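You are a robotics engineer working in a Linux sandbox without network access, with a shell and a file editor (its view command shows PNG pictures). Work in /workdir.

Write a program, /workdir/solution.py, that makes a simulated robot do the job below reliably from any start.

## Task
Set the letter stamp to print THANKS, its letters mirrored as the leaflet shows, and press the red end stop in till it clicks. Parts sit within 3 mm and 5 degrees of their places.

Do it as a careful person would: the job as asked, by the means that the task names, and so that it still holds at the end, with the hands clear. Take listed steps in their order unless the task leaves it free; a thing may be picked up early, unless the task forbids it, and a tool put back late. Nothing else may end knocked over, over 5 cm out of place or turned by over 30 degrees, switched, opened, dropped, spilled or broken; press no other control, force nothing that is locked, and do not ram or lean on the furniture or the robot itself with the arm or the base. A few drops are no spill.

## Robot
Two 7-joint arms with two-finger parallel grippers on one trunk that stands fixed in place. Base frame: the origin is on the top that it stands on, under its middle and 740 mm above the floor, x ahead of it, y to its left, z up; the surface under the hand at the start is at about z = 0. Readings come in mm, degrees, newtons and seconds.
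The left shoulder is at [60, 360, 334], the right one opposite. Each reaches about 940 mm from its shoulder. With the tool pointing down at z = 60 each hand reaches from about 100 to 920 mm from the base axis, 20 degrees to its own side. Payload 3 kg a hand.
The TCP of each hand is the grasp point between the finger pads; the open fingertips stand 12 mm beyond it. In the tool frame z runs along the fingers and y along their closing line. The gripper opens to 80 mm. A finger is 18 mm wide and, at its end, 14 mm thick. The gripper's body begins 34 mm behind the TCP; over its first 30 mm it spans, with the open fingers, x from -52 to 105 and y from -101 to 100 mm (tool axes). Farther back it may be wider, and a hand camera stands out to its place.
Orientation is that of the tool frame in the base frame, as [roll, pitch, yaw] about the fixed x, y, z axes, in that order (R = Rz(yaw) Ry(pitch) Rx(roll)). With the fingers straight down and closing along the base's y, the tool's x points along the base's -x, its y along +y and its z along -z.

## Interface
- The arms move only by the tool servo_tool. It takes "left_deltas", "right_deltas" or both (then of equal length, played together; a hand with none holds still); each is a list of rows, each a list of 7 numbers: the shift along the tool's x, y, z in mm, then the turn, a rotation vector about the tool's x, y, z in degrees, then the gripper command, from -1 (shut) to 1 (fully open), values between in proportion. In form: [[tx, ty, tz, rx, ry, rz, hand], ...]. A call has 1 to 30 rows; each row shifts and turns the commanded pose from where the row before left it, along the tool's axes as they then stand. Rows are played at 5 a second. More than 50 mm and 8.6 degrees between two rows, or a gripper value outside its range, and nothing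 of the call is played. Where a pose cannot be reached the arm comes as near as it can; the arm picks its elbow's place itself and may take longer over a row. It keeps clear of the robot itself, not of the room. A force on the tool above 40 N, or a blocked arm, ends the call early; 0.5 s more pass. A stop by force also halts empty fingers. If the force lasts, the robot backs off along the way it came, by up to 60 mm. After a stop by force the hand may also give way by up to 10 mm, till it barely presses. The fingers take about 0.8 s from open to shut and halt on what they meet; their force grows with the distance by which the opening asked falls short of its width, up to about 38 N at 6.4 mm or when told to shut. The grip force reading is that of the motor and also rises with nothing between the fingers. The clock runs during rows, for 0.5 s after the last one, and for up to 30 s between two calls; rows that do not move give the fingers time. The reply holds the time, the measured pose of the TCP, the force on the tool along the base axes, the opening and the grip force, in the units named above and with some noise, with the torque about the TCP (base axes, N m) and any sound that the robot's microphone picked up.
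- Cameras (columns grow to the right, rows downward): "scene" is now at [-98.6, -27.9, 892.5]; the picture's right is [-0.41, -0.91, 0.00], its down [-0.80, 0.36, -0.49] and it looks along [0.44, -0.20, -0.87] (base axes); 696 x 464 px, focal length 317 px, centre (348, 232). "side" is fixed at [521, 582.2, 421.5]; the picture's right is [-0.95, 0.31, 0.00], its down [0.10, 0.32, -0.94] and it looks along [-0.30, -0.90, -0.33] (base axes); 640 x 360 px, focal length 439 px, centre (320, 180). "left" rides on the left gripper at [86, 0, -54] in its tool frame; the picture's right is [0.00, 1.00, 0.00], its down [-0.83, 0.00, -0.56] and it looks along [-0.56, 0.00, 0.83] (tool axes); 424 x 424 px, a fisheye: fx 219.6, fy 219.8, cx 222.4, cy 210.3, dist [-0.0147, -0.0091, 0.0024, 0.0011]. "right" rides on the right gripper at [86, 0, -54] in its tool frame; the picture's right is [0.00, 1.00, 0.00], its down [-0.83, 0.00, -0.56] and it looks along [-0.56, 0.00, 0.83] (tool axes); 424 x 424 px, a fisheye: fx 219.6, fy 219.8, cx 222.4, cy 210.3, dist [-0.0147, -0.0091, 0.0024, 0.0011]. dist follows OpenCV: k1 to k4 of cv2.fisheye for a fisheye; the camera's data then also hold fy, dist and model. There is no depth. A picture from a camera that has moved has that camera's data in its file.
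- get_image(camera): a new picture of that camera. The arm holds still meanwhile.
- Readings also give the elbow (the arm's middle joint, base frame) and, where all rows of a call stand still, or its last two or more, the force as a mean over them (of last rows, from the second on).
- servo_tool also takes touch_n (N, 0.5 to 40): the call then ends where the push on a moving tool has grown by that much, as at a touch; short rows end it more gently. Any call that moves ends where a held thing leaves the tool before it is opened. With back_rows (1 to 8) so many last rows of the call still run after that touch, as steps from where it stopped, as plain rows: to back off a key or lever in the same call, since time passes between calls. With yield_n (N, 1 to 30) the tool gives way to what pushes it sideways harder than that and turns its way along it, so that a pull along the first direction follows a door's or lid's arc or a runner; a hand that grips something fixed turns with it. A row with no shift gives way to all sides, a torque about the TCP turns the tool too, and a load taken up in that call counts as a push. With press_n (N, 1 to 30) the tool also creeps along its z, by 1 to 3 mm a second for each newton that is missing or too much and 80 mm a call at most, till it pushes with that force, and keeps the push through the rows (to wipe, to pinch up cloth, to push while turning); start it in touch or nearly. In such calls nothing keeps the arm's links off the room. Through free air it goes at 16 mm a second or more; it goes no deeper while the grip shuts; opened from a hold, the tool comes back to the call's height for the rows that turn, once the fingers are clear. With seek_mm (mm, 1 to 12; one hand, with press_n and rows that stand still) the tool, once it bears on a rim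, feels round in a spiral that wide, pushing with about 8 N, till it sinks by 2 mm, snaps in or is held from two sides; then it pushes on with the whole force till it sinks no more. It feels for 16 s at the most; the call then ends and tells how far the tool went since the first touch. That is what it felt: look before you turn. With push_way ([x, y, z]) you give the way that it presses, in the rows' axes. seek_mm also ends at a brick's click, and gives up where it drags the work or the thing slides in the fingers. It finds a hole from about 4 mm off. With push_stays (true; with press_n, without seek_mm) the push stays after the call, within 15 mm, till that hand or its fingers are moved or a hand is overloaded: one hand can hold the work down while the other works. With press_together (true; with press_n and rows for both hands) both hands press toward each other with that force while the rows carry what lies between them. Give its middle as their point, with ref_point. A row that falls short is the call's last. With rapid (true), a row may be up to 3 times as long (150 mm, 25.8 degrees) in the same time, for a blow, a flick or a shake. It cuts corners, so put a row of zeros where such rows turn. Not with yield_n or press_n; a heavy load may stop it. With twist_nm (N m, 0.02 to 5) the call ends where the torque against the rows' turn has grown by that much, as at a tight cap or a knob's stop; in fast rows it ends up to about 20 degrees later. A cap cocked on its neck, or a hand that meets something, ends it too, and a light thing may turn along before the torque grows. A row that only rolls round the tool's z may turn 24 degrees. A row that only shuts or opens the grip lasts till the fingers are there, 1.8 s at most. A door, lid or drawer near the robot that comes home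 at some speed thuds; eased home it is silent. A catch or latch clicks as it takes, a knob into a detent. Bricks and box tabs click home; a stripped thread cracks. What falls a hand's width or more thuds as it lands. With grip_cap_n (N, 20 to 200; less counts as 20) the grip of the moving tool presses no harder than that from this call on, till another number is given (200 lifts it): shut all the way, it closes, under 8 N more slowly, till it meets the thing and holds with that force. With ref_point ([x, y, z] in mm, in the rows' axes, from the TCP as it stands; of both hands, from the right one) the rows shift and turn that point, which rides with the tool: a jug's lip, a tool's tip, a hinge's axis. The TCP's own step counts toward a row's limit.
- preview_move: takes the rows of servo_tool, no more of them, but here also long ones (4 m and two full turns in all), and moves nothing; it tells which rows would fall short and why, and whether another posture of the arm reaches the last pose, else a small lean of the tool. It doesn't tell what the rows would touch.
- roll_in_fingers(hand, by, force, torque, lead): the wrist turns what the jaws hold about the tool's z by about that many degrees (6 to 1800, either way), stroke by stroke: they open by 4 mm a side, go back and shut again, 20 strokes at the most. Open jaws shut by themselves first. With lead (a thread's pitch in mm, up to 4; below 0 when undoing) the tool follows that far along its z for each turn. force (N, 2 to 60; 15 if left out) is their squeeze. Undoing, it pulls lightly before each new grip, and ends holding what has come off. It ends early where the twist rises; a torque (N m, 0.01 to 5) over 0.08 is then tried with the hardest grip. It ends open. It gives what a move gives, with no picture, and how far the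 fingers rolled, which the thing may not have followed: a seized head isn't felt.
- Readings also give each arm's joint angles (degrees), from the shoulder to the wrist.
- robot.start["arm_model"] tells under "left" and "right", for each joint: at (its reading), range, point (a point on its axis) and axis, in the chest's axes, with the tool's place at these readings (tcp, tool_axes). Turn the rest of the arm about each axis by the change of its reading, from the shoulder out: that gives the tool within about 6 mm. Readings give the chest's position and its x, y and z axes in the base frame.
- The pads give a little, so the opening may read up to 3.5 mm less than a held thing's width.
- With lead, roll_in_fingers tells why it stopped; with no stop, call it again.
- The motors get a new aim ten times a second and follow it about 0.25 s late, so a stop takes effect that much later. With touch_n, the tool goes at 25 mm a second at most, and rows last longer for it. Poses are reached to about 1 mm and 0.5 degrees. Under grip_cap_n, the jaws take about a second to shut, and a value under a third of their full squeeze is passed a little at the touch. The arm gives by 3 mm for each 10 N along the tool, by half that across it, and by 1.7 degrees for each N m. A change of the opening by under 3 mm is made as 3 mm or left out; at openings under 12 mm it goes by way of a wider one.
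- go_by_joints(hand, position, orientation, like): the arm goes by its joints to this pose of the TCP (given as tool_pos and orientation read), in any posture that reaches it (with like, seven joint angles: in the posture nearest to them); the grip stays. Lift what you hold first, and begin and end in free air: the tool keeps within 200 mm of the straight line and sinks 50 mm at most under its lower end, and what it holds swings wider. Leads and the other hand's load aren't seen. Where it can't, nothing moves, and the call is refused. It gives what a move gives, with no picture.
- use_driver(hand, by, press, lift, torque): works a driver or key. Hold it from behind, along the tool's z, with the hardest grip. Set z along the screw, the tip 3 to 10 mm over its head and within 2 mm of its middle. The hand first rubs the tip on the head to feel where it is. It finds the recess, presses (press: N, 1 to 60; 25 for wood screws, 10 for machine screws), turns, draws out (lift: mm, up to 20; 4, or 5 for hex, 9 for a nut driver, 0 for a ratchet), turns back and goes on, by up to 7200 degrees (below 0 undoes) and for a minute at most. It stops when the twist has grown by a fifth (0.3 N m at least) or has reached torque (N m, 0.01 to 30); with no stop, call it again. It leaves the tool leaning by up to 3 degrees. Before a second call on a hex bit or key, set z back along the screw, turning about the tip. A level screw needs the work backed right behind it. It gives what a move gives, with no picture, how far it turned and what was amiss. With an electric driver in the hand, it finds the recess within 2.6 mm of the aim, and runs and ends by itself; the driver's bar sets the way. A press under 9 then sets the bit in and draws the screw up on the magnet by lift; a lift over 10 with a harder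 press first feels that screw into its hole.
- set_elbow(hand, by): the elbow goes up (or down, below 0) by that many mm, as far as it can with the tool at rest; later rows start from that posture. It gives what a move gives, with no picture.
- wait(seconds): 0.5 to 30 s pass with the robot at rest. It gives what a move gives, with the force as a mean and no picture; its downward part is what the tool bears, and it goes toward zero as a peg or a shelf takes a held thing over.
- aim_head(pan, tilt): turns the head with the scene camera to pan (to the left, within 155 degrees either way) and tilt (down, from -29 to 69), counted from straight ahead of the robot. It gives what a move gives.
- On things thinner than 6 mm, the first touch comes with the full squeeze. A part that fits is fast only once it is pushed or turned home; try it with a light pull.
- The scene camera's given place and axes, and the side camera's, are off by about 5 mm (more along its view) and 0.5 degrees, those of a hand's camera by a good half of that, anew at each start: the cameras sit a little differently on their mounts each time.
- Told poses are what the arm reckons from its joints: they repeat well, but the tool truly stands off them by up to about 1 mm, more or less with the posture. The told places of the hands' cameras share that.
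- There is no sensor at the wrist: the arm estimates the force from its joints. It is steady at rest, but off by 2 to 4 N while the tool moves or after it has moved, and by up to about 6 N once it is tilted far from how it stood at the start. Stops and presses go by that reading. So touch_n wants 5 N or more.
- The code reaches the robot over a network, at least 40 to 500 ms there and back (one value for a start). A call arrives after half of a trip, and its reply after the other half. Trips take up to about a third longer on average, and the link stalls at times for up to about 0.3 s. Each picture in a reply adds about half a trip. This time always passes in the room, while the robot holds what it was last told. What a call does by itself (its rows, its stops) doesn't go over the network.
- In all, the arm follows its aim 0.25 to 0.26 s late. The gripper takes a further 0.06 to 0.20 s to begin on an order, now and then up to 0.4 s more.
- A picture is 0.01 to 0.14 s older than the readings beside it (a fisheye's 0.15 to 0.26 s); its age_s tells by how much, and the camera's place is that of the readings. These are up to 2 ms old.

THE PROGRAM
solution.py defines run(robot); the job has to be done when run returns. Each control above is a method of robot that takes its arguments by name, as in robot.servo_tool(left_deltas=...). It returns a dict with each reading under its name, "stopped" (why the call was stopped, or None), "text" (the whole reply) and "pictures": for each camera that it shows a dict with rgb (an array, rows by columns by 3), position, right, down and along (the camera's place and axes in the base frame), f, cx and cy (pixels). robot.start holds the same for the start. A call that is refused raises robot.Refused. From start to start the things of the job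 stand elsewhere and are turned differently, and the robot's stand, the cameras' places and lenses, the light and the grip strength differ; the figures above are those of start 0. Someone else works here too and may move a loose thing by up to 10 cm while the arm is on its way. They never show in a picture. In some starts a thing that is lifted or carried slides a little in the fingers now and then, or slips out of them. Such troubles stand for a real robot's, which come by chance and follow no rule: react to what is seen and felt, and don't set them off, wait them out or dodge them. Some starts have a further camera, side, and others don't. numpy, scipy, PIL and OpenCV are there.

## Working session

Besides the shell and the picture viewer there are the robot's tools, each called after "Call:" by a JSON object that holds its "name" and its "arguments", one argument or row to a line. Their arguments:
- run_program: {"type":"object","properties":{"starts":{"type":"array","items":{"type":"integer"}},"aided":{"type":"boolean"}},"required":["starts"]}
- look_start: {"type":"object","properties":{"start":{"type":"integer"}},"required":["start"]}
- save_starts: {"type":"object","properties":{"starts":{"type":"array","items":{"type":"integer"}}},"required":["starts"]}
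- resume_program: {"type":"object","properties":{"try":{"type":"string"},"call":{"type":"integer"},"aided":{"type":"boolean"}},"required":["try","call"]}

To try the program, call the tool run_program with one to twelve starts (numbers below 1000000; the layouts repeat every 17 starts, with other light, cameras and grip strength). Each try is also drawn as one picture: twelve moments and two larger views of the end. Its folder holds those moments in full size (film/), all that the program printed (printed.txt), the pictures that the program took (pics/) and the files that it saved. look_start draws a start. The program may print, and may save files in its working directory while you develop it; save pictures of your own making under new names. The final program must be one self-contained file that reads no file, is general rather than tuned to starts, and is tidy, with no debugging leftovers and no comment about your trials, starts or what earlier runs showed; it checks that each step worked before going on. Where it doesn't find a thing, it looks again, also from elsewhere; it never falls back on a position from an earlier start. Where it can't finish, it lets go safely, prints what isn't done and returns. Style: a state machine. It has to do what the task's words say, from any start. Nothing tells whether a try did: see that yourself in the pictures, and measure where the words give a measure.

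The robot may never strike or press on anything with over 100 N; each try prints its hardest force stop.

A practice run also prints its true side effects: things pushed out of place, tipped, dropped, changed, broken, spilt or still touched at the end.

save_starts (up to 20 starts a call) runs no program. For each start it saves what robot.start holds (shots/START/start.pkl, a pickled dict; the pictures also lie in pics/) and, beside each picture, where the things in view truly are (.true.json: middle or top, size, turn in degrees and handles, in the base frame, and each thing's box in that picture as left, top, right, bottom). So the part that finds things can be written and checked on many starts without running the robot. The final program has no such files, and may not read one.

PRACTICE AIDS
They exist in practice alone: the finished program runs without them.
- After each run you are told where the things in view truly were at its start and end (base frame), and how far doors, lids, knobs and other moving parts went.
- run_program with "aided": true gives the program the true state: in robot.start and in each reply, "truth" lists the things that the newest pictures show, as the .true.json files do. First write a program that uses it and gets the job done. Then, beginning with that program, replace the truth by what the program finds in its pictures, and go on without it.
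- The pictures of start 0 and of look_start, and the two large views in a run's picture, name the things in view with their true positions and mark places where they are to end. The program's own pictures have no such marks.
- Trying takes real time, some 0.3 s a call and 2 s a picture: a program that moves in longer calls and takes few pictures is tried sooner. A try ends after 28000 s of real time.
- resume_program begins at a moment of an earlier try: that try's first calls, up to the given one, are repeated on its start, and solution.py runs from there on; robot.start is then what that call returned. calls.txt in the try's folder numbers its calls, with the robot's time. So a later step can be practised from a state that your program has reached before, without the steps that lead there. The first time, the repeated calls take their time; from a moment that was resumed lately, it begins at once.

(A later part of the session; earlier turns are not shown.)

```bash
cd /workdir && cat src/50_arm.py src/60_scene.py
```

```text
# ---------------------------------------------------------------- moving

OUT_OF_REACH = "its aim is out of reach"


class Arm:
    """One arm with its gripper and camera."""

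    def __init__(self, robot, readings, sounds, side):
        self.robot, self.readings, self.sounds, self.side = robot, readings, sounds, side
        self.aim = self.tool
        self.grip = 1.0
        self.mount = CAMERA_MOUNT
        self.shunned = []  # tool poses that have proved of no use

    def _read(self, name):
        return np.array(self.readings[f"{self.side}_{name}"], float)

    @property
    def tool(self):
        pose = shift(*self._read("tool_pos"))
        pose[:3, :3] = Rotation.from_euler("xyz", self._read("orientation"), True).as_matrix()
        return pose

    @property
    def joints(self):
        return self._read("joint angles")

    @property
    def gap(self):
        return float(self._read("finger_gap"))

    @property
    def force(self):
        return self._read("ft_force")

    @property
    def holding(self):
        return self.grip == -1 and self.gap > 8

    def is_at(self, tool):
        return np.less(apart(self.tool, tool), (6, 5)).all()

    def shuns(self, tool):
        return any(np.less(apart(tool, pose), (60, 8)).all() for pose in self.shunned)

    def _note(self, reply):
        self.readings.update(reply)
        self.sounds.append(str(reply.get("heard", "")))
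        return reply["stopped"]

    def _play(self, poses, rest=0, **options):
        """Lead the tool through poses, one to a row."""
        steps = [inverse(a) @ b for a, b in zip([self.aim, *poses], poses)] + [np.eye(4)] * rest
        rows = [[*map(float, [*step[:3, 3], *rotation_vector(step)]), self.grip] for step in steps]
        try:
            reply = self.robot.servo_tool(**{f"{self.side}_deltas": rows}, **options)
        except self.robot.Refused as refusal:
            raise Setback(f"the {self.side} arm was refused a move: {refusal}")
        stopped = self._note(reply)
        start, self.aim = self.aim, self.tool if stopped else poses[-1]
        if stopped and "on the row's line" in stopped:
            way = poses[-1][:3, 3] - start[:3, 3]
            share = (self.tool[:3, 3] - start[:3, 3]) @ way / max(way @ way, 1e-6)
            self.aim = between(start, poses[-1], share)
        elif "out of reach" in reply["text"]:
            self.aim = self.tool
            if np.greater(apart(self.tool, poses[-1]), (2.5, 2)).any():
                self.shunned.append(poses[-1])
                stopped = stopped or OUT_OF_REACH
        return stopped

    def move(self, target, speed=100.0, touch=None, rest=0):
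        """Go straight to a pose. Returns None, or why the arm stopped on the way."""
        length, angle = apart(self.aim, target)
        count = int(np.clip(np.ceil(max(5 * length / speed, angle / 6)), 1, 30 - rest))
        return self._play([between(self.aim, target, (k + 1) / count) for k in range(count)],
                          rest, **({"touch_n": touch} if touch else {}))

    def go(self, target, **options):
        """A move that is to meet nothing."""
        stopped = self.move(target, **options)
        if stopped:
            raise Setback(f"the {self.side} arm was stopped: {stopped}")

    def seek(self, push, radius):
        """Press straight down, and feel round till the thing in the fingers sinks into its hole."""
        self._play([self.aim], 4, press_n=push, seek_mm=radius,
                   push_way=(-self.tool[2, :3]).tolist())
        self.aim = self.tool

    def take_bearings(self):
        """In free air, reckon from the measured pose if it has strayed from the commanded one."""
        distance, angle = apart(self.aim, self.tool)
        if distance > 1.0 or angle > 1.0:
            self.aim = self.tool

    def open_to(self, gap):
        grip = float(np.clip(gap / 40 - 1, -1, 1))
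        if grip != self.grip:
            self.grip = grip
            self._play([self.aim])

    def swing(self, joints):
        """Go to a posture by the joints, in pieces short enough to keep to the straight way.

        Tells whether the arm got there; it goes no farther once it has strayed from that way.
        """
        start = self.joints
        count = int(np.ceil((np.abs(joints - start) / [45, 35, 60, 45, 90, 60, 150]).max()))
        postures = np.linspace(start, joints, count + 1)
        for before, after in zip(postures, postures[1:]):
            tool = link_frames(self.side, after)[6]
            angles = Rotation.from_matrix(tool[:3, :3]).as_euler("xyz", True)
            try:
                stopped = self._note(self.robot.go_by_joints(
                    hand=self.side, position=tool[:3, 3].tolist(), orientation=angles.tolist(),
                    like=after.tolist()))
                self.aim = self.tool if stopped else tool
            except self.robot.Refused:
                stopped = self._play(link_frames(self.side, np.linspace(before, after, 30))[:, 6])
            if stopped not in (None, OUT_OF_REACH):
                raise Setback(f"the {self.side} arm was stopped: {stopped}")
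            if not self.is_at(tool) or np.abs(self.joints - after).max() > 8:
                self.aim = self.tool
                return False
        return True

    def picture(self):
        return self.robot.get_image(camera=self.side)["pictures"][self.side]

    def look(self):
        self.move(self.aim)
        screens = [box.moved(self.tool, 0.7) for box in HAND_BODY[:2] + fingers(self.gap + 2)]
        return View(self.picture(), self.tool @ self.mount, screens)


class Hands:
    """Both arms, of which one works at a time, and the ways that they take."""

    def __init__(self, robot, scene):
        readings = dict(robot.start)
        self.scene = scene
        self.sounds = []
        self.arms = {side: Arm(robot, readings, self.sounds, side) for side in SIDES}
        self.working = self.arms["left"]

    def heard(self, *words):
        return any(word in sound for word in words for sound in self.sounds)

    def other(self, arm):
        return self.arms[SIDES[arm.side == "left"]]

    def travel(self, arm, posture, load=()):
        """Take a free way to a posture, with the boxes `load` given in the tool's frame.

        The way is planned anew whenever the arm has strayed from it.
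        """
        space = Space(arm.side, self.scene.obstacles(), self.other(arm).joints)
        goal, too_wide = link_frames(arm.side, posture)[6], np.inf
        for margin in (15, 15, 28, 15, 8, 8):
            if margin < too_wide:
                route = space.route(arm.joints, posture, hand_points(arm.gap, load), margin)
                if route is None:
                    too_wide = margin
                elif all(map(arm.swing, route)) or arm.is_at(goal):
                    return
        arm.shunned.append(goal)
        raise Setback(f"the {arm.side} arm has no free way")

    def work_with(self, side):
        """Make one arm the working one, and have the other wait out of its way."""
        idle = self.other(self.arms[side])
        if apart(idle.tool, link_frames(idle.side, PARKED)[6])[0] > 20:
            self.working = idle
            self.travel(idle, PARKED)
        self.working = self.arms[side]

    def look_from(self, eye, headings=(180, 150, 210, 120, 240, 90, 270, 0), tilts=(15, 30)):
        """A view from a point, by the camera that gets there most easily; None if neither does."""
        tools = [shift(*eye) @ downward(heading, tilt) @ shift(*-CAMERA_MOUNT[:3, 3])
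                 for tilt in tilts for heading in headings]
        room_known = self.scene.bench is not None
        for arm in [self.working, self.other(self.working)] if room_known else [self.arms["left"]]:
            idle = PARKED if room_known else self.other(arm).joints
            space, options = Space(arm.side, self.scene.obstacles(), idle), []
            points = hand_points(arm.gap)
            for rank, tool in enumerate(tools):
                room = min(space.hand_room(tool, points)[0], carry(tool, points)[:, 2].min())
                found = room > 12 and not arm.shuns(tool) and space.posture([tool], arm.joints)
                options += [(found[1] + 12 * rank, found[0])] if found else []
            if options:
                if room_known:
                    self.work_with(arm.side)
                self.working = arm
                self.travel(arm, min(options, key=lambda option: option[0])[1])
                return arm.look()
        return None


# ---------------------------------------------------------------- what is where

SURE, LIKELY = 0.85, 0.72  # correlations from which a match is believed, alone and with a reason


def is_red(view, point):
    return view.sample(view.pixels(point + level_shifts(4, 4)), view.crimson).mean() > 0.5


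class Scene:
    """What is known of the table and of the things on it."""

    def __init__(self):
        self.bench = None  # the stamp's frame, turned so that y leads away from the robot
        self.stamp = None
        self.leaflet = None
        self.parts = {name: Part(name) for name in WIDTHS}
        self.wanted = [self.parts[name] for name in (*WORD, STOP)]
        self.spares = [part for part in self.parts.values() if part not in self.wanted]
        self.row = []  # the parts that are set, in their order
        self.strays = []  # points at which something lies that has not been made out

    def fixtures(self, pad=2.0):
        return ([box.moved(self.bench, pad) for box in (HOLDER, *CRADLE, PEG_PLATE)]
                + [box.moved(self.leaflet, 4 * pad) for box in LEAFLET])

    def obstacles(self, without=()):
        boxes = [] if self.bench is None else [box.moved(self.bench) for box in ROOM]
        if self.leaflet is None:
            return boxes + [Box((400, 1500), (-1500, 1500), (0, 275)),
                            Box((150, 1500), (-1500, 1500), (0, 140))]
        boxes += [part.bounds.moved(part.pose, 2.0) for part in self.parts.values()
                  if part.pose is not None and part not in without]
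        boxes += [Box((-16, 16), (-16, 16), (0, 26), shift(x, y), 6) for x, y, _ in self.strays]
        return boxes + self.fixtures()

    def blockers(self, without=None):
        """What may stand between a camera and a part that is off the table."""
        return [part.bounds.moved(part.pose) for part in self.row if part is not without]

    def in_slot(self, pose):
        x, y, z = carry(inverse(self.stamp), pose[:3, 3])
        return abs(x) < ROW_END and abs(y) < 4 and RIM - 4 < z < RIM + 14

    def slack(self, part):
        """How far a part in the slot stands short of its place."""
        return max(0.0, -(inverse(self.stamp @ part.place()) @ part.pose)[0, 3])

    def in_place(self, part, pose):
        return pose is not None and np.less(apart(pose, self.stamp @ part.place()), (3, 5)).all()

    def on_table(self):
        return [part for part in self.parts.values()
                if part.pose is not None and part.pose[2, 3] < 25]

    def note_homes(self):
        for spare in self.spares:
            standing = spare.pose is not None and not spare.has_fallen(spare.pose)
            spare.home = spare.pose if standing else None

    def to_do(self):
        """The parts that are yet to be set, then the spare letters that are to be put back."""
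        return self.wanted[len(self.row):] + [part for part in self.spares if part.upset()]

    def missing(self):
        return [part for part in self.to_do() if part.pose is None]

    def row_before(self, part):
        """The boxes of the row as it will stand when it is a part's turn."""
        return [other.bounds.moved(self.stamp @ other.place(), 2.0)
                for other in self.wanted[:self.wanted.index(part)]]

    def follow_stamp(self, view, blockers=()):
        """Fit the stamp, which has some play in its cradle, anew; tells if it was made out."""
        for slack, reaches in ((1, (4, 2.5, 1.5)), (4, (9, 6, 4, 2.5, 1.5))):
            stamp, share = fit_holder(view, self.stamp, (slack, slack, 0.4, 0, 0, 0.3 * slack),
                                      reaches, [*self.blockers(), *blockers])
            if share > 0.65:
                stamp = level(*stamp[:2, 3], heading_of(stamp))
                for part in self.parts.values():
                    if part.pose is not None and self.in_slot(part.pose):
                        part.pose = stamp @ inverse(self.stamp) @ part.pose
                self.stamp = stamp
                return True
        return False

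    def notice(self, view):
        """Take in what a picture shows on the table."""
        fixtures = self.fixtures()
        spots = find_spots(view, self.bench, fixtures)

        def in_plain_view(point):
            around = point + lattice((-14, 14), (-14, 14), [0])
            return (np.linalg.norm(point[:2] - view.eye[:2]) < view.eye[2]
                    and view.shows(farther(view.eye, around), fixtures).all())

        def near(point, points):
            return any(np.linalg.norm(point[:2] - other[:2]) < 24 for other in points)

        for part in self.on_table():
            if in_plain_view(part.pose[:3, 3]) and not near(part.pose[:3, 3], spots):
                part.pose = None
        for spot in spots:
            there = [part for part in self.on_table() if near(spot, [part.pose[:3, 3]])]
            if any(1.2 * part.seen_from < np.linalg.norm(spot - view.eye) for part in there):
                continue
            match = self.identify(view, spot, there)
            if match is None:
                for part in there:
                    self.find_again(view, part)
            elif match.part not in self.row:
                for part in self.on_table():
                    if apart(part.pose, match.pose)[0] < 14:
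                        part.pose = None
                match.part.seen(match.pose, view.eye)
        self.strays = [stray for stray in self.strays
                       if not in_plain_view(stray) and not near(stray, spots)] + list(spots)
        known = [part.pose[:3, 3] for part in self.on_table()]
        self.strays = [stray for stray in self.strays if not near(stray, known)]

    def identify(self, view, spot, there):
        """The part at a spot, where the parts `there` are thought to be; None if not made out.

        The rests of a fallen part look alike from the side, so it is judged from above alone.
        A fallen block is taken for the one that was there, or else for the first that is missing.
        """
        fixtures, above = self.fixtures(), unit(view.eye - spot)[2] > 0.85
        if is_red(view, spot):
            fallen = [self.parts[STOP]]
        else:
            guesses = [(part, level(*spot[:2], yaw, HALF_HEIGHT))
                       for part in self.parts.values() if part.name != STOP
                       for yaw in range(0, 360 // len(part.twins), 10)]
            matches = recognise(view, guesses, level_shifts(9, 1.5), fixtures)
            best = max((refine(view, match, np.eye(4), ON_LEVEL, fixtures) for match in matches[:4]
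                        if match.score >= matches[0].score - 0.1), key=lambda match: match.score)
            rival = max(match.score for match in matches if match.part is not best.part)
            if best.score > min(SURE, max(LIKELY, rival + 0.12)):
                return best
            fallen = [part for part in there + self.missing() if part.name != STOP]
            above &= np.linalg.norm(view.eye - spot) < 265
        best = find_fallen(view, fallen[0], spot, fixtures) if above and fallen else None
        return best if best and best.score > (SURE if best.part.name == STOP else LIKELY) else None

    def find_again(self, view, part):
        """Look for a part about where and how it is thought to rest."""
        if part.name == STOP and self.in_slot(part.pose):
            if is_red(view, carry(part.pose, (0, 0, HALF_HEIGHT))):
                part.seen(part.pose, view.eye)
            return
        blockers = self.blockers(part) + (self.fixtures() if part.pose[2, 3] < 25 else [])
        by_face = part.name != STOP and unit(carry(inverse(part.pose), view.eye))[2] > 0.45
        here = shift(*part.pose[:3, 3])
        poses = [part.pose]
        if part.has_fallen(part.pose):
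            poses = [part.resting(part.pose @ turn("z", roll)) for roll in range(0, 360, 90)]
        guesses = [(part, here @ turn("z", yaw) @ inverse(here) @ pose)
                   for pose in poses for yaw in range(-15, 16, 5)]
        match = recognise(view, guesses, level_shifts(6, 1.0), blockers, by_face)[0]
        match = refine(view, match, np.eye(4), ON_LEVEL, blockers, by_face)
        if match.score > (SURE if part.name == STOP else LIKELY):
            part.seen(match.pose, view.eye)

    def find_in_slot(self, view, part, short_by=0.0):
        """Look for a part in the slot, about so far short of its place."""
        place, blockers = self.stamp @ part.place() @ shift(-short_by), self.blockers(part)
        if part.name == STOP:
            return place if is_red(view, carry(place, (0, 0, HALF_HEIGHT + 2))) else None
        shifts = lattice(span(-12, 3, 1), [0], [0]) @ place[:3, :3].T
        guesses = [(part, place @ turn("z", yaw)) for yaw in range(0, 360 // len(part.twins), 180)]
        best = max((refine(view, match, place, (2, 0.5, 1, 1, 1, 1), blockers)
                    for match in recognise(view, guesses, shifts, blockers)),
                   key=lambda match: match.score + 0.01 * (apart(match.pose, place)[1] < 90))
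        return best.pose if best.score > LIKELY else None

    def follow_row(self, view):
        """Find the parts of the row anew, which may have slid back; returns those not seen."""
        unseen, slack = [], 0.0
        for part in self.row:
            poses = (self.find_in_slot(view, part, slack + more) for more in (0, 14, 28, 42))
            pose = next((pose for pose in poses if pose is not None), None)
            if pose is None:
                unseen.append(part)
            else:
                part.pose = pose
                slack = self.slack(part)
        return unseen

    def find_lost(self, view, unseen):
        """A rough pose for something that lies on the holder, or on the unseen parts of the row."""
        known = [part.bounds.moved(part.pose, 2.0) for part in self.parts.values()
                 if part.pose is not None]
        point = find_on_holder(view, self.stamp, known)
        if point is not None:
            backs = [carry(inverse(self.stamp), box.corners())[:, 0].min() for box in known
                     if self.in_slot(box.pose)]
            x = min(point[0], min(backs, default=np.inf) - PAD_CORNERS.max(0)[0] - 2)
            return self.stamp @ shift(x, 0, RIM + HALF_HEIGHT)
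        if unseen:
            x = np.mean([part.place()[0, 3] for part in unseen])
            return self.stamp @ shift(x, 0, SLOT_FLOOR + 2 * HALF_HEIGHT + TYPE_FACE)
        return None
```

```bash
cd /workdir && cat src/70_plan.py
```

```text
# ---------------------------------------------------------------- planning

# hold: the tool's pose in the part's frame. width: of the part between the fingers.
Grip = namedtuple("Grip", "hold width cost")
# A tool pose at a part, the fingers' opening, a clear pose above it and the arm's posture there.
Station = namedtuple("Station", "tool opening hover posture cost")
# pose: the part's, as it is picked. rest: its pose on the table afterwards; None for the slot.
Plan = namedtuple("Plan", "part pose side grip pick put rest")

PAD_CLEARANCE = 2.0
EASY_REACH = 780.0  # from a shoulder to the table
SHIFTING_TILTS = (0, 10, 20, 30, 40, 53, -18, -32)
CRAMPED_LEANS = lattice(span(-45, 60, 7.5), (0, -6, 6, -11, 11, -15, 15))  # tilt, way off middle
TURN_OVER_TILTS = ((48, -32), (-32, 48))


def padded_at(point, heading, tilt):
    """The tool pose that has the middle of the pads at a point."""
    return shift(*point) @ downward(heading, tilt) @ shift(*-PAD_MIDDLE)


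def pad_reach(tilt):
    """How far a pad stands out from its middle, sideways and downward."""
    return carry(turn("y", tilt), PAD_CORNERS - PAD_MIDDLE).max(0)[[0, 2]]


def setting_grips(part):
    """Grips that leave the pads above the rim and clear of the neighbour as a part is set."""
    if part.name == STOP:
        options = [(0, tilt, abs(tilt - 72)) for tilt in (62, 72, 80, 90)]
    else:
        options = [(heading, tilt, 5 * abs(tilt) - 3 * min(tilt, 0))
                   for heading in (0, 180) for tilt in (0, 12, 24, 36, -12, -24)]
    for heading, tilt, cost in options:
        sideways, down = pad_reach(tilt)
        x = min(0, part.width / 2 - PAD_CLEARANCE - sideways)
        z = 7 if part.name == STOP else RIM - SLOT_FLOOR - HALF_HEIGHT + PAD_CLEARANCE + down
        yield Grip(padded_at((x, 0, z), heading, tilt), 2 * HALF_DEPTH, cost)


def pressing_grips():
    """Poses in which the shut fingers' lowest edge bears on the stop, clear of the last letter."""
    options = [(0, 0, -4, 0), (180, 0, -4, 0), (0, 35, -4, 150), (0, 55, -4, 200), (0, 72, -4, 250)]
    options += [(heading, tilt, -9, 300) for heading in (90, -90) for tilt in (0, 20, -20)]
    wide, _, long = PAD_CORNERS.max(0)
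    for heading, tilt, x, cost in options:
        hold = (shift(x, 0, HALF_HEIGHT) @ downward(heading, tilt)
                @ shift(np.sign(tilt) * wide, 0, -long))
        yield Grip(hold, 2 * HALF_DEPTH, cost)


def shifting_grips(part, pose, cramped=False):
    """Grips to move a part on the table, or to turn it over toward a better rest.

    Each comes with the hand's tilt at letting go and with the tilt at which the part would rest.
    For a cramped place they are more finely graded, and take the part high up and off its middle.
    """
    centre, yaw = pose[:3, 3], level_axis(pose)
    floor = carry(pose, part.corners)[:, 2].min()
    floor = RIM if SLOT_FLOOR - 3 < floor < RIM else floor
    top = carry(pose, part.body.corners())[:, 2].max()
    needed = part.turns_needed(pose)
    leans = CRAMPED_LEANS if cramped else lattice(SHIFTING_TILTS, [0])
    for step in range(0, 360, 5 if cramped else 15):
        heading, skew = yaw + step, abs((step + 45) % 90 - 45)
        frame = level(*centre[:2], heading)
        width = 2 * np.abs(carry(inverse(frame) @ pose, part.corners)[:, 1]).max()
        for tilt, aside in leans:
            height = max(top - 4 * (not cramped), floor + PAD_CLEARANCE + pad_reach(tilt)[1])
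            tool = padded_at(carry(frame, (aside, 0, height)), heading, tilt)
            cost = 5000 * (needed > 0) + abs(tilt) + (40 + skew) * (skew > 0 or width > 30)
            yield Grip(inverse(pose) @ tool, width, cost + (6 + skew / 3) * abs(aside)), tilt, tilt
        for tilt, last in TURN_OVER_TILTS if skew == 0 and width < 31 else ():
            way = np.sign(last - tilt)
            turned = part.resting(downward(0, tilt + 90 * way) @ inverse(downward(heading, tilt))
                                  @ pose)
            if part.turns_needed(turned) < needed:
                aside = way * max(0, PAD_CLEARANCE + 1 + pad_reach(last)[1] - turned[2, 3])
                height = max(centre[2], floor + PAD_CLEARANCE + pad_reach(tilt)[1])
                tool = padded_at(carry(frame, (aside, 0, height)), heading, tilt)
                yield Grip(inverse(pose) @ tool, width, 0), last, tilt + 90 * way


class Planner:
    """Chooses the arm, the grip and the poses that take one part nearer to its place."""

    CHANGE_OF_ARM = 80
    # Ways up from a part, as (toward the camera's side, up), in the order of preference.
    WAYS_UP = ((0, 100), (0, 65), (-50, 75), (50, 75), (0, 40), (-60, 45), (60, 45))
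    SLOT_LIFT = 45

    def __init__(self, hands, part, absent=None, more=()):
        self.scene, self.arms, self.part = hands.scene, hands.arms, part
        self.sides = sorted(SIDES, key=lambda side: side != hands.working.side)
        self.near = {side: hands.arms[side].joints for side in SIDES}
        obstacles = self.scene.obstacles(without=(part, absent)) + list(more)
        self.spaces = {side: Space(side, obstacles, PARKED) for side in SIDES}

    def station(self, side, pose, grip, near, leeway=0.0):
        """How an arm comes to a grip on the part in a pose, or None if it cannot.

        With leeway, as for a small change to a plan, the hand may come that much nearer to things.
        """
        space, tool = self.spaces[side], pose @ grip.hold
        in_slot, lenient = self.scene.in_slot(pose), leeway > 0
        for play in (11, 6):
            points = HAND_SKIN if in_slot else hand_points(grip.width + play)
            room = space.hand_room(tool, points)[0] + leeway
            if room > 0:
                break
        if (room <= 0 or carry(tool, points)[:, 2].min() < 1
                or not space.posture([tool], near, lenient)):
            return None
        load = carry(inverse(grip.hold), self.part.bounds.skin(8))
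        forward = np.cross((0, 0, 1), tool[:3, 1])
        for rank, (out, up) in enumerate([(0, self.SLOT_LIFT)] if in_slot else self.WAYS_UP):
            tools = [shift(*share * (out * forward + (0, 0, up))) @ tool
                     for share in (1, 0.75, 0.5, 0.25)]
            rooms = space.hand_room(tools, np.vstack([points, load]) if out else points) + leeway
            found = (rooms.min() > 0 and rooms[0] > 5
                     and not any(map(self.arms[side].shuns, (tool, tools[0])))
                     and space.posture([*tools[::2], tool], near, lenient))
            if found:
                cost = found[1] + 25 * rank + 12 * max(0, 4 - room) + 15 * (11 - play)
                return Station(tool, grip.width + play, tools[0], found[0], cost)
        return None

    @property
    def goal(self):
        return self.scene.stamp @ self.part.place() if self.part.home is None else self.part.home

    def last_grips(self):
        """The arms and grips that can put the part in its place, each after its cost."""
        grips = setting_grips(self.part)
        if self.part.home is not None:
            grips = [grip for grip, *_ in shifting_grips(self.part, self.goal) if grip.width < 30]
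        options = [(grip.cost + self.CHANGE_OF_ARM * rank, side, grip)
                   for grip in grips for rank, side in enumerate(self.sides)
                   if self.station(side, self.goal, grip, self.near[side])]
        return sorted(options, key=lambda option: option[0])

    def direct(self, pose, any_will_do=False):
        """The cheapest plan that brings the part to its place with one grip, from a pose."""
        if self.part.turns_needed(pose):
            return None
        best, least = None, np.inf
        for (cost, side, grip), twin in itertools.product(self.last_grips, self.part.twins):
            if best and (any_will_do or cost + 100 > least):
                break
            pick = self.station(side, pose @ twin, grip, self.near[side])
            put = pick and self.station(side, self.goal, grip, pick.posture)
            if put and cost + pick.cost + put.cost < least:
                best = Plan(self.part, pose @ twin, side, grip, pick, put, self.part.home)
                least = cost + pick.cost + put.cost
        return best

    def free_spots(self, side, start, count=10):
        """Roomy spots on the table, near a point, the stamp and an arm, best first."""
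        points = carry(self.scene.bench, lattice(span(-280, 280, 20), span(-220, 200, 20), [12]))
        room = np.min([box.distance(points) for box in self.spaces[side].all_boxes], 0)
        from_start, from_stamp, from_arm = (np.linalg.norm(points - point, axis=1) for point in (
            start, self.scene.bench[:3, 3], SHOULDER[side]))
        cost = (0.4 * from_start + 0.6 * from_stamp + 4 * np.maximum(from_arm - EASY_REACH, 0)
                - 3 * np.minimum(room, 90))
        spots = []
        for k in np.argsort(cost):
            if room[k] > 35 and all(np.linalg.norm(points[k] - spot) > 55 for spot in spots):
                spots.append(points[k])
        return spots[:count]

    def places(self, side, grip, tilt, resting_tilt, start, near):
        """Stations at which a held part can be set down, each with how it will then rest."""
        back = inverse(grip.hold)
        for x, y, _ in self.free_spots(side, start):
            found = []
            for heading in range(0, 360, 30):
                leaning, rest = (downward(heading, angle) @ back for angle in (tilt, resting_tilt))
                leaning[:2, 3] = rest[:2, 3] = x, y
                put = self.station(side, self.part.resting(leaning), grip, near)
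                found += [(put, self.part.resting(rest))] if put else []
            yield from sorted(found, key=lambda option: option[0].cost)

    def leads_on(self, rest):
        """Whether the part could be set, or turned over further, from a pose."""
        if not self.part.turns_needed(rest):
            return self.direct(rest, any_will_do=True) is not None
        return any(self.station(side, rest, grip, PARKED) for side in self.sides
                   for grip, tilt, resting_tilt in shifting_grips(self.part, rest)
                   if tilt != resting_tilt)

    def picks(self, grips):
        """Where either arm can take the part, in the order of the grips' costs."""
        for grip, *tilts in sorted(grips, key=lambda option: option[0].cost):
            for rank, side in enumerate(self.sides):
                pick = self.station(side, self.part.pose, grip, self.near[side])
                if pick:
                    yield grip.cost + pick.cost + self.CHANGE_OF_ARM * rank, side, grip, tilts, pick

    def can_pick(self):
        return any(self.picks(shifting_grips(self.part, self.part.pose)))

    def pressing(self):
        """The cheapest plan that brings the fingertips down on the stop."""
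        options = self.picks((grip, 0, 0) for grip in pressing_grips())
        for _, side, grip, _, pick in sorted(options, key=lambda option: option[0]):
            return Plan(self.part, self.part.pose, side, grip, pick, pick, None)
        return None

    def by_way_of_table(self, away_from=None, cramped=False):
        """A plan that sets the part down where, or how, it can be gripped better."""
        pose = self.part.pose
        options = itertools.islice(self.picks(shifting_grips(self.part, pose, cramped)),
                                   60 if cramped else 6)
        for _, side, grip, tilts, pick in sorted(options, key=lambda option: option[0])[:6]:
            plans = (Plan(self.part, pose, side, grip, pick, put, rest)
                     for put, rest in self.places(side, grip, *tilts, pose[:3, 3], pick.posture)
                     if away_from is None or np.linalg.norm(rest[:3, 3] - away_from) > 130)
            tried = []
            for plan in itertools.islice(plans, 30):
                if self.leads_on(plan.rest):
                    return plan
                tried.append(plan)
            if tried and tilts[0] != tilts[1]:  # turning it over is a gain in itself
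                return tried[0]
        return None

    def off_the_holder(self, pose):
        """A plan that takes a part, which lies anyhow near a pose, with the fingers wide apart."""
        for tilt, side, heading in itertools.product((0, 15, 30), self.sides, (0, 180)):
            z = PAD_CLEARANCE + pad_reach(tilt)[1] - HALF_HEIGHT
            grip = Grip(padded_at((0, 0, z), heading, tilt), 50, 0)
            pick = self.station(side, pose, grip, self.near[side])
            places = pick and self.places(side, grip, tilt, tilt, pose[:3, 3], pick.posture)
            for put, rest in places or ():
                return Plan(self.part, pose, side, grip, pick, put, rest)
        return None

    def plan(self):
        return self.direct(self.part.pose) or self.by_way_of_table()


def plan_for(hands, part):
    """A plan for a part, or else for another one that has to be moved first.

    That is one which the growing row would put out of reach, or one that hems the part in.
    """
    scene = hands.scene
    others = [other for other in scene.on_table() if other is not part and other in scene.wanted]
    for other in others:
        if not Planner(hands, other, more=scene.row_before(other)).can_pick():
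            plan = Planner(hands, other).by_way_of_table()
            if plan:
                return plan
    plan = Planner(hands, part).plan()
    for other in sorted(others, key=lambda other: apart(other.pose, part.pose)[0])[:3]:
        if plan is None and Planner(hands, part, absent=other).plan():
            plan = Planner(hands, other).by_way_of_table(away_from=part.pose[:3, 3])
    return plan or Planner(hands, part).by_way_of_table(cramped=True)
```

```bash
cd /workdir && cat src/80_job.py
```

```text
# ---------------------------------------------------------------- the job

class State(Enum):
    CALIBRATE = auto()
    FIND_STAMP = auto()
    SURVEY = auto()
    CHOOSE = auto()
    SEARCH = auto()
    REVIEW = auto()
    FETCH = auto()
    APPROACH = auto()
    GRIP = auto()
    CARRY = auto()
    SET_DOWN = auto()
    AIM = auto()
    LOWER = auto()
    CLOSE_UP = auto()
    CHECK_ROW = auto()
    PRESS = auto()
    CHECK_SPARES = auto()
    INSPECT = auto()
    RECOVER = auto()
    LAY_DOWN = auto()
    WITHDRAW = auto()
    DONE = auto()


class Job:
    """The state machine: each state is a method that returns the next state."""

    MOST_SETBACKS = 30
    MOST_DEAD_ENDS = 5
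    MOST_RETREATS = 4
    MOST_ROUNDS = 150
    MOST_STEPS = 2000
    TOUCH = 10.0
    HARDEST_PRESS = 32.0
    SLOT_DEPTH = RIM - SLOT_FLOOR
    SHORT_OF_ROW = (4, 7, 13)  # how far from the row a letter goes into the slot, from try to try
    SEARCH_HEIGHTS = (260, 220, 300)
    # Places for the camera: in the base frame to find the stamp, then in the bench's frame.
    FIRST_LOOKOUTS = ((290, -100), (290, -30), (330, 120), (200, -150), (300, 300))
    SURVEY_LOOKOUTS = ((-200, -30), (0, -30), (200, -30))
    MORE_LOOKOUTS = ((0, -200), (200, -170), (-200, -190), (-200, 130), (0, 90), (200, 90),
                     (280, 0), (-320, 0), (-300, 280), (280, 260))

    def __init__(self, robot):
        self.scene = Scene()
        self.hands = Hands(robot, self.scene)
        self.plan = None
        self.hold = None  # the tool's pose in the frame of the part that it holds
        self.way_out = None  # a clear pose straight back from where the hand is at work
        self.last_seen = None  # where a part that has gone missing was last
        self.rounds = 0  # how often the next step has been chosen
        self.setbacks = 0
        self.searches = 0  # how often the next part has been sought in vain
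        self.approaches = 0  # how often the way down to it has proved too narrow
        self.dead_ends = 0  # how often no plan has been left
        self.misses = 0  # how often the part in hand has not gone into the slot
        self.retreats = 0  # how often the hand has set out to put it back on the table
        self.mishap = False  # whether the holder may have been disturbed since it was last seen
        self.falls = 0  # how often a part has slipped out
        self.falls_checked = 0  # and how many of these the spare letters have been seen after
        self.clicked = False
        self.faults = ["the stamp is not inspected"]

    def run(self):
        state = State.CALIBRATE
        for _ in range(self.MOST_STEPS):
            try:
                state = getattr(self, state.name.lower())()
            except Setback as setback:
                print(f"{state.name}: {setback}")
                self.setbacks += 1
                self.mishap |= state not in (State.CHOOSE, State.APPROACH, State.GRIP)
                state = State.DONE if state is State.WITHDRAW else State.RECOVER
            if state in (State.FIND_STAMP, State.CHOOSE) and self.hopeless:
                state = State.WITHDRAW
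            if state is State.DONE:
                break
        faults = [f"the {part.title} is not in its place" for part in self.scene.to_do()]
        faults += [] if self.clicked else ["the end stop has not clicked"]
        if faults or self.faults:
            print(f"Not done: {'; '.join(faults or self.faults)}.")
        else:
            print(f"Done: the stamp is set to {WORD} and its end stop has clicked.")

    @property
    def hopeless(self):
        return (self.rounds > self.MOST_ROUNDS or self.setbacks > self.MOST_SETBACKS
                or self.dead_ends > self.MOST_DEAD_ENDS)

    @property
    def arm(self):
        return self.hands.working

    @property
    def load(self):
        """The box of the part in hand, in the tool's frame."""
        return self.plan.part.bounds.moved(inverse(self.hold))

    def look_at_table(self, point, height):
        view = self.hands.look_from((*point[:2], height))
        if view:
            self.scene.notice(view)
        return view

    def out_of_reach(self, part):
        """The setback that no plan is left; poses that have failed get another chance."""
        self.dead_ends += 1
        for arm in self.hands.arms.values():
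            arm.shunned.clear()
        return Setback(f"no hand reaches the {part.title}")

    def check_hold(self):
        if not self.arm.holding:
            raise Setback(f"the {self.plan.part.title} has slipped out")

    def in_slot_by(self, x, y, z):
        """The tool's pose that has the part in hand so far from its place."""
        return self.scene.stamp @ shift(x, y, z) @ self.plan.part.place() @ self.hold

    def height_in_slot(self, tool):
        """How far the part in hand is above the slot's floor with the tool at a pose."""
        return (tool @ inverse(self.hold))[2, 3] - SLOT_FLOOR - HALF_HEIGHT

    def hover(self):
        """Bring the hand over the part that is to be picked."""
        self.hands.work_with(self.plan.side)
        self.arm.open_to(self.plan.pick.opening)
        self.hands.travel(self.arm, self.plan.pick.posture)

    def leave(self):
        """Back out of where the hand is at work."""
        self.arm.go(self.way_out, speed=60)
        self.way_out = None

    def let_go(self):
        self.arm.open_to(self.plan.put.opening)
        self.hold = None
        self.leave()

    # -- the states

    def calibrate(self):
        for arm in self.hands.arms.values():
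            for _ in range(3):
                mount, share = find_mount(arm.picture(), arm.gap)
                if share > 0.6:
                    arm.mount = mount
                    break
        self.arm.go(shift(z=max(0, 360 - self.arm.tool[2, 3])) @ self.arm.aim)
        return State.FIND_STAMP

    def find_stamp(self):
        scene, views = self.scene, []
        for x, y in self.FIRST_LOOKOUTS:
            scene.bench = None
            view = self.hands.look_from((x, y, 430), headings=(180, 210, 150))
            if not view:
                continue
            views.append(view)
            bench, score = find_holder(views, ((120, 620), (-700, 600)))
            if score < 0.6:
                continue
            scene.bench = bench if bench[0, 1] > 0 else bench @ turn("z", 180)
            view = self.hands.look_from((*bench[:2, 3], 400))
            if not view:
                continue
            views.append(view)
            bench, share = fit_holder(view, scene.bench, (5, 5, 0, 0, 0, 3), (5, 3, 2, 1.5))
            leaflet, score = find_leaflet(views, bench)
            if share > 0.7 and score > 0.5:
                scene.bench, scene.stamp = bench, orient_holder(view, bench)
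                scene.leaflet = leaflet
                return State.SURVEY
        raise Setback("the holder and the leaflet were not found")

    def survey(self):
        for x, y in self.SURVEY_LOOKOUTS:
            self.look_at_table(carry(self.scene.bench, (x, y, 0)), 290)
        return State.CHOOSE

    def choose(self):
        scene = self.scene
        self.rounds += 1
        if self.falls == 0:
            scene.note_homes()
        if self.mishap:
            return State.REVIEW
        if scene.row == scene.wanted and not self.clicked:
            return State.PRESS
        if not scene.to_do():
            return State.INSPECT if self.falls_checked == self.falls else State.CHECK_SPARES
        part = scene.to_do()[0]
        if part.pose is None:
            return State.SEARCH if self.searches < len(self.SEARCH_HEIGHTS) else State.WITHDRAW
        self.plan = plan_for(self.hands, part)
        if self.plan is None:
            self.last_seen, part.pose = part.pose[:3, 3], None
            scene.strays.append(self.last_seen)
            raise self.out_of_reach(part)
        return State.APPROACH

    def search(self):
        """Look at whatever has not been made out yet, then from ever more places."""
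        scene, part = self.scene, self.scene.to_do()[0]
        lookouts = [carry(scene.bench, (x, y, 0))
                    for x, y in self.SURVEY_LOOKOUTS + self.MORE_LOOKOUTS]
        if self.last_seen is not None:
            lookouts = sorted([self.last_seen, *lookouts],
                              key=lambda point: np.linalg.norm(point - self.last_seen))
        height, visited = self.SEARCH_HEIGHTS[self.searches], []
        self.searches += 1
        while part.pose is None:
            strays = [stray for stray in scene.strays
                      if all(np.linalg.norm(stray - point) > 25 for point in visited)]
            if strays:
                visited.append(min(strays, key=lambda p: np.linalg.norm(p - self.arm.tool[:3, 3])))
                self.look_at_table(visited[-1], 170) or self.look_at_table(visited[-1], 240)
            elif lookouts:
                self.look_at_table(lookouts.pop(0), height)
            else:
                raise Setback(f"the {part.title} was not found")
        self.searches = 0
        return State.CHOOSE

    def review(self):
        """After a mishap, see how the row sits and whether a lost part lies on the holder."""
        scene, self.mishap = self.scene, False
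        view = self.look_at_table(scene.stamp[:3, 3], 240)
        if not view or not scene.follow_stamp(view):
            return State.CHOOSE
        unseen = scene.follow_row(view)
        if scene.row and not scene.in_place(scene.row[-1], scene.row[-1].pose):
            scene.row.pop()
        lost = scene.find_lost(view, unseen) if scene.missing() else None
        if lost is None:
            return State.CHOOSE
        self.plan = Planner(self.hands, scene.missing()[0]).off_the_holder(lost)
        return State.FETCH if self.plan else State.CHOOSE

    def fetch(self):
        """Go for a part that lies anyhow on the holder; it is looked at once it is on the table."""
        self.hover()
        return State.GRIP

    def approach(self):
        """Hover over the part, and see that it still lies there and the way down is free."""
        scene, plan, part = self.scene, self.plan, self.plan.part
        self.hover()
        view = self.arm.look()
        self.last_seen, part.seen_from = plan.pose[:3, 3], np.inf
        scene.notice(view)
        if part.pose is not None and part.seen_from == np.inf:
            scene.find_again(view, part)
        if part.pose is None or part.seen_from == np.inf:
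            if part.pose is not None:
                self.arm.shunned.append(plan.pick.hover)
            part.pose = None
            scene.notice(view)
            return State.CHOOSE
        pose = min(part.likenesses(part.pose), key=lambda pose: apart(pose, plan.pose)[1])
        distance, angle = apart(pose, plan.pose)
        pick = distance < 10 and angle < 15 and Planner(self.hands, part).station(
            plan.side, pose, plan.grip, self.arm.joints, leeway=min(3, 1 + self.approaches / 2))
        if not pick:
            self.approaches += 1
            return State.CHOOSE
        self.plan, self.approaches = plan._replace(pose=pose, pick=pick), 0
        return State.GRIP

    def grip(self):
        arm, part, pick = self.arm, self.plan.part, self.plan.pick
        arm.open_to(pick.opening)
        self.way_out = pick.hover
        arm.go(between(pick.tool, pick.hover, min(1, 45 / apart(pick.tool, pick.hover)[0])),
               speed=70)
        arm.go(pick.tool, speed=25, touch=self.TOUCH)
        arm.open_to(0)
        widest = self.plan.grip.width + 3 if self.plan.rest is None else pick.opening - 2
        if not min(WIDTHS.values()) - 4 < arm.gap < widest:
            raise Setback(f"the fingers missed the {part.title}")
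        hold = inverse(self.plan.pose) @ arm.tool
        self.hold = hold @ shift(y=inverse(hold)[1, 3])  # the fingers centre the part
        part.pose, self.misses, self.retreats = None, 0, 0
        self.leave()
        return State.CARRY

    def carry(self):
        self.check_hold()
        self.hands.travel(self.arm, self.plan.put.posture, [self.load])
        self.check_hold()
        return State.AIM if self.plan.rest is None else State.SET_DOWN

    def set_down(self):
        arm, put = self.arm, self.plan.put
        self.way_out = put.hover
        arm.go(between(put.tool, put.hover, min(1, 30 / apart(put.tool, put.hover)[0])), speed=70)
        arm.move(put.tool, speed=15, touch=self.TOUCH)
        self.check_hold()
        self.let_go()
        self.last_seen = self.plan.rest[:3, 3]
        self.scene.strays.append(self.last_seen)
        self.scene.notice(arm.look())
        return State.CHOOSE

    def aim(self):
        """Over the slot, see how the part sits in the fingers and where the slot is."""
        arm, plan = self.arm, self.plan
        view = arm.look()
        self.check_hold()
        hold = find_hold(view, plan.part, arm.tool, self.hold)
        if hold is None:
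            raise Setback(f"the {plan.part.title} is not seen between the fingers")
        self.hold = hold
        self.scene.follow_stamp(view, [self.load.moved(arm.tool, 1.0)])
        put = Planner(self.hands, plan.part).station(
            plan.side, self.scene.stamp @ plan.part.place(), plan.grip._replace(hold=hold),
            arm.joints, leeway=1.0)
        if put is None or apart(put.tool, plan.put.tool)[1] > 15:
            raise Setback(f"the {plan.part.title} has slid too far in the fingers")
        self.plan = plan._replace(put=put)
        return State.LOWER

    def lower(self):
        """Lower the part into the slot: a letter short of its place, the stop's peg in its hole."""
        arm, part, row = self.arm, self.plan.part, self.scene.row
        pads = carry(self.hold, PAD_CORNERS)
        over_rim = self.SLOT_DEPTH + 2.5
        lowest = max(0.5, self.SLOT_DEPTH - HALF_HEIGHT + 1 - pads[:, 2].min())
        if part.name == STOP:
            x, last_x = -2.5, 0
        else:
            x = -self.SHORT_OF_ROW[self.misses] - max(0, pads[:, 0].max() - part.width / 2)
            x -= self.scene.slack(row[-1]) if row else 0
            x = last_x = max(x, part.width / 2 - ROW_END - part.place()[0, 3])
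        self.way_out = self.in_slot_by(x, 0, Planner.SLOT_LIFT)
        self.hands.sounds.clear()
        arm.go(self.in_slot_by(x, 0, 36), speed=40)
        arm.take_bearings()
        if not arm.move(self.in_slot_by(x, 0, over_rim), speed=20, touch=self.TOUCH):
            if last_x != x:
                arm.move(self.in_slot_by(last_x, 0, over_rim), speed=5, touch=self.TOUCH)
            arm.move(self.in_slot_by(last_x, 0, lowest), speed=8, touch=self.TOUCH)
        self.check_hold()
        if lowest + 2.5 < self.height_in_slot(arm.tool) < over_rim + 1:
            arm.seek(self.TOUCH, 2 + self.misses)
            self.check_hold()
        if self.height_in_slot(arm.tool) > self.SLOT_DEPTH - 3.5:
            self.leave()
            self.misses += 1
            if self.misses < len(self.SHORT_OF_ROW):
                return State.AIM
            raise Setback(f"the {part.title} does not go into the slot")
        if part.name != STOP:
            return State.CLOSE_UP
        part.pose = arm.tool @ inverse(self.hold)
        self.let_go()
        return State.CHECK_ROW

    def close_up(self):
        """Slide the letter up to the row, with the pads kept behind its front."""
        arm, part = self.arm, self.plan.part
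        overhang = carry(self.hold, PAD_CORNERS)[:, 0].max() - part.width / 2 + 1
        if overhang > 0:
            pose, back = arm.tool @ inverse(self.hold), -(overhang + 1.5) * self.scene.stamp[:3, 0]
            arm.open_to(self.plan.put.opening)
            arm.go(shift(*back) @ arm.aim, speed=10)
            arm.open_to(0)
            self.check_hold()
            self.hold = inverse(pose) @ arm.tool
        height = self.height_in_slot(arm.aim)
        arm.move(self.in_slot_by(0, 0, height), speed=5, touch=self.TOUCH)
        self.way_out = shift(z=Planner.SLOT_LIFT - height) @ arm.aim
        part.pose = arm.tool @ inverse(self.hold)
        self.let_go()
        return State.CHECK_ROW

    def check_row(self):
        scene, part = self.scene, self.plan.part
        view = self.arm.look()
        scene.follow_stamp(view)
        self.last_seen, part.pose = part.pose[:3, 3], scene.find_in_slot(view, part)
        if not scene.in_place(part, part.pose):
            raise Setback(f"the {part.title} is not seen in its place")
        scene.row.append(part)
        print(f"The {part.title} is in the slot.")
        return State.CHOOSE

    def press(self):
        """Press the stop down with the shut fingers, harder and harder till it clicks."""
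        scene, stop = self.scene, self.scene.parts[STOP]
        self.plan = Planner(self.hands, stop).pressing()
        if self.plan is None:
            raise self.out_of_reach(stop)
        self.hover()
        arm = self.arm
        scene.follow_stamp(arm.look())
        arm.open_to(0)

        def fingertips_at(height):
            return scene.stamp @ shift(z=height) @ stop.place() @ self.plan.grip.hold

        self.way_out = fingertips_at(Planner.SLOT_LIFT)
        arm.go(fingertips_at(14), speed=25, touch=self.TOUCH, rest=2)
        unloaded = arm.force[2]
        for height in [9, 5, *range(2, -20, -2)]:
            stopped = arm.move(fingertips_at(height), speed=6, rest=2)
            push, proud = arm.force[2] - unloaded, arm.tool[2, 3] - fingertips_at(0)[2, 3]
            self.clicked = proud < 2.5 and self.hands.heard("snap", "click")
            if stopped or (self.clicked and push > 10) or push > (
                    self.HARDEST_PRESS if proud < 8 else 15):
                break
        self.leave()
        if not self.clicked:
            if proud > 2.5:
                scene.row.pop().pose[2, 3] += proud
            raise Setback(f"the end stop stands {proud:.0f} mm proud and has not clicked")
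        return State.CHOOSE

    def check_spares(self):
        """See whether a falling part has upset a spare letter."""
        self.falls_checked = self.falls
        for spare in self.scene.spares:
            if spare.home is not None:
                spare.seen_from = np.inf
                self.look_at_table(spare.home[:3, 3], 220)
        return State.CHOOSE

    def inspect(self):
        """See from above that every part sits in its place."""
        scene, doubted = self.scene, self.scene.wanted
        for x in (0, 40, -40):
            view = doubted and self.hands.look_from(carry(scene.stamp, (x, 0, 240)))
            if view and scene.follow_stamp(view):
                doubted = [part for part in doubted
                           if not scene.in_place(part, scene.find_in_slot(view, part))]
        self.faults = [f"the {part.title} is not seen in its place" for part in doubted]
        return State.WITHDRAW

    def recover(self):
        """Back away, and have a part that is still in the fingers set down on the table."""
        arm = self.arm
        if self.hold is not None and not arm.holding:
            self.hold, self.last_seen = None, arm.tool[:3, 3]
            self.falls += 1
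        if self.hold is None and arm.holding:
            arm.open_to(arm.gap + 8)
        way_out, self.way_out = self.way_out, None
        if way_out is not None:
            arm.move(way_out, touch=20)
        if self.hold is None:
            return State.FIND_STAMP if self.scene.leaflet is None else State.CHOOSE
        self.retreats += 1
        plan, tilt = self.plan, tilt_of(self.plan.pick.tool)
        put, rest = next(Planner(self.hands, plan.part).places(
            arm.side, plan.grip, tilt, tilt, arm.tool[:3, 3], arm.joints), (None, None))
        if put is None or self.retreats > self.MOST_RETREATS:
            return State.LAY_DOWN
        self.plan = plan._replace(put=put, rest=rest)
        return State.CARRY

    def lay_down(self):
        """With no way to a free place, lower the part gently onto whatever is under it."""
        arm = self.arm
        self.way_out = arm.aim
        arm.move(shift(z=-arm.aim[2, 3]) @ arm.aim, speed=25, touch=self.TOUCH)
        self.last_seen, self.mishap = arm.tool[:3, 3], True
        self.let_go()
        return State.CHOOSE

    def withdraw(self):
        """Take the hand clear of the table's things."""
        if self.scene.bench is not None:
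            self.hands.travel(self.arm, PARKED)
        return State.DONE


def run(robot):
    Job(robot).run()
```

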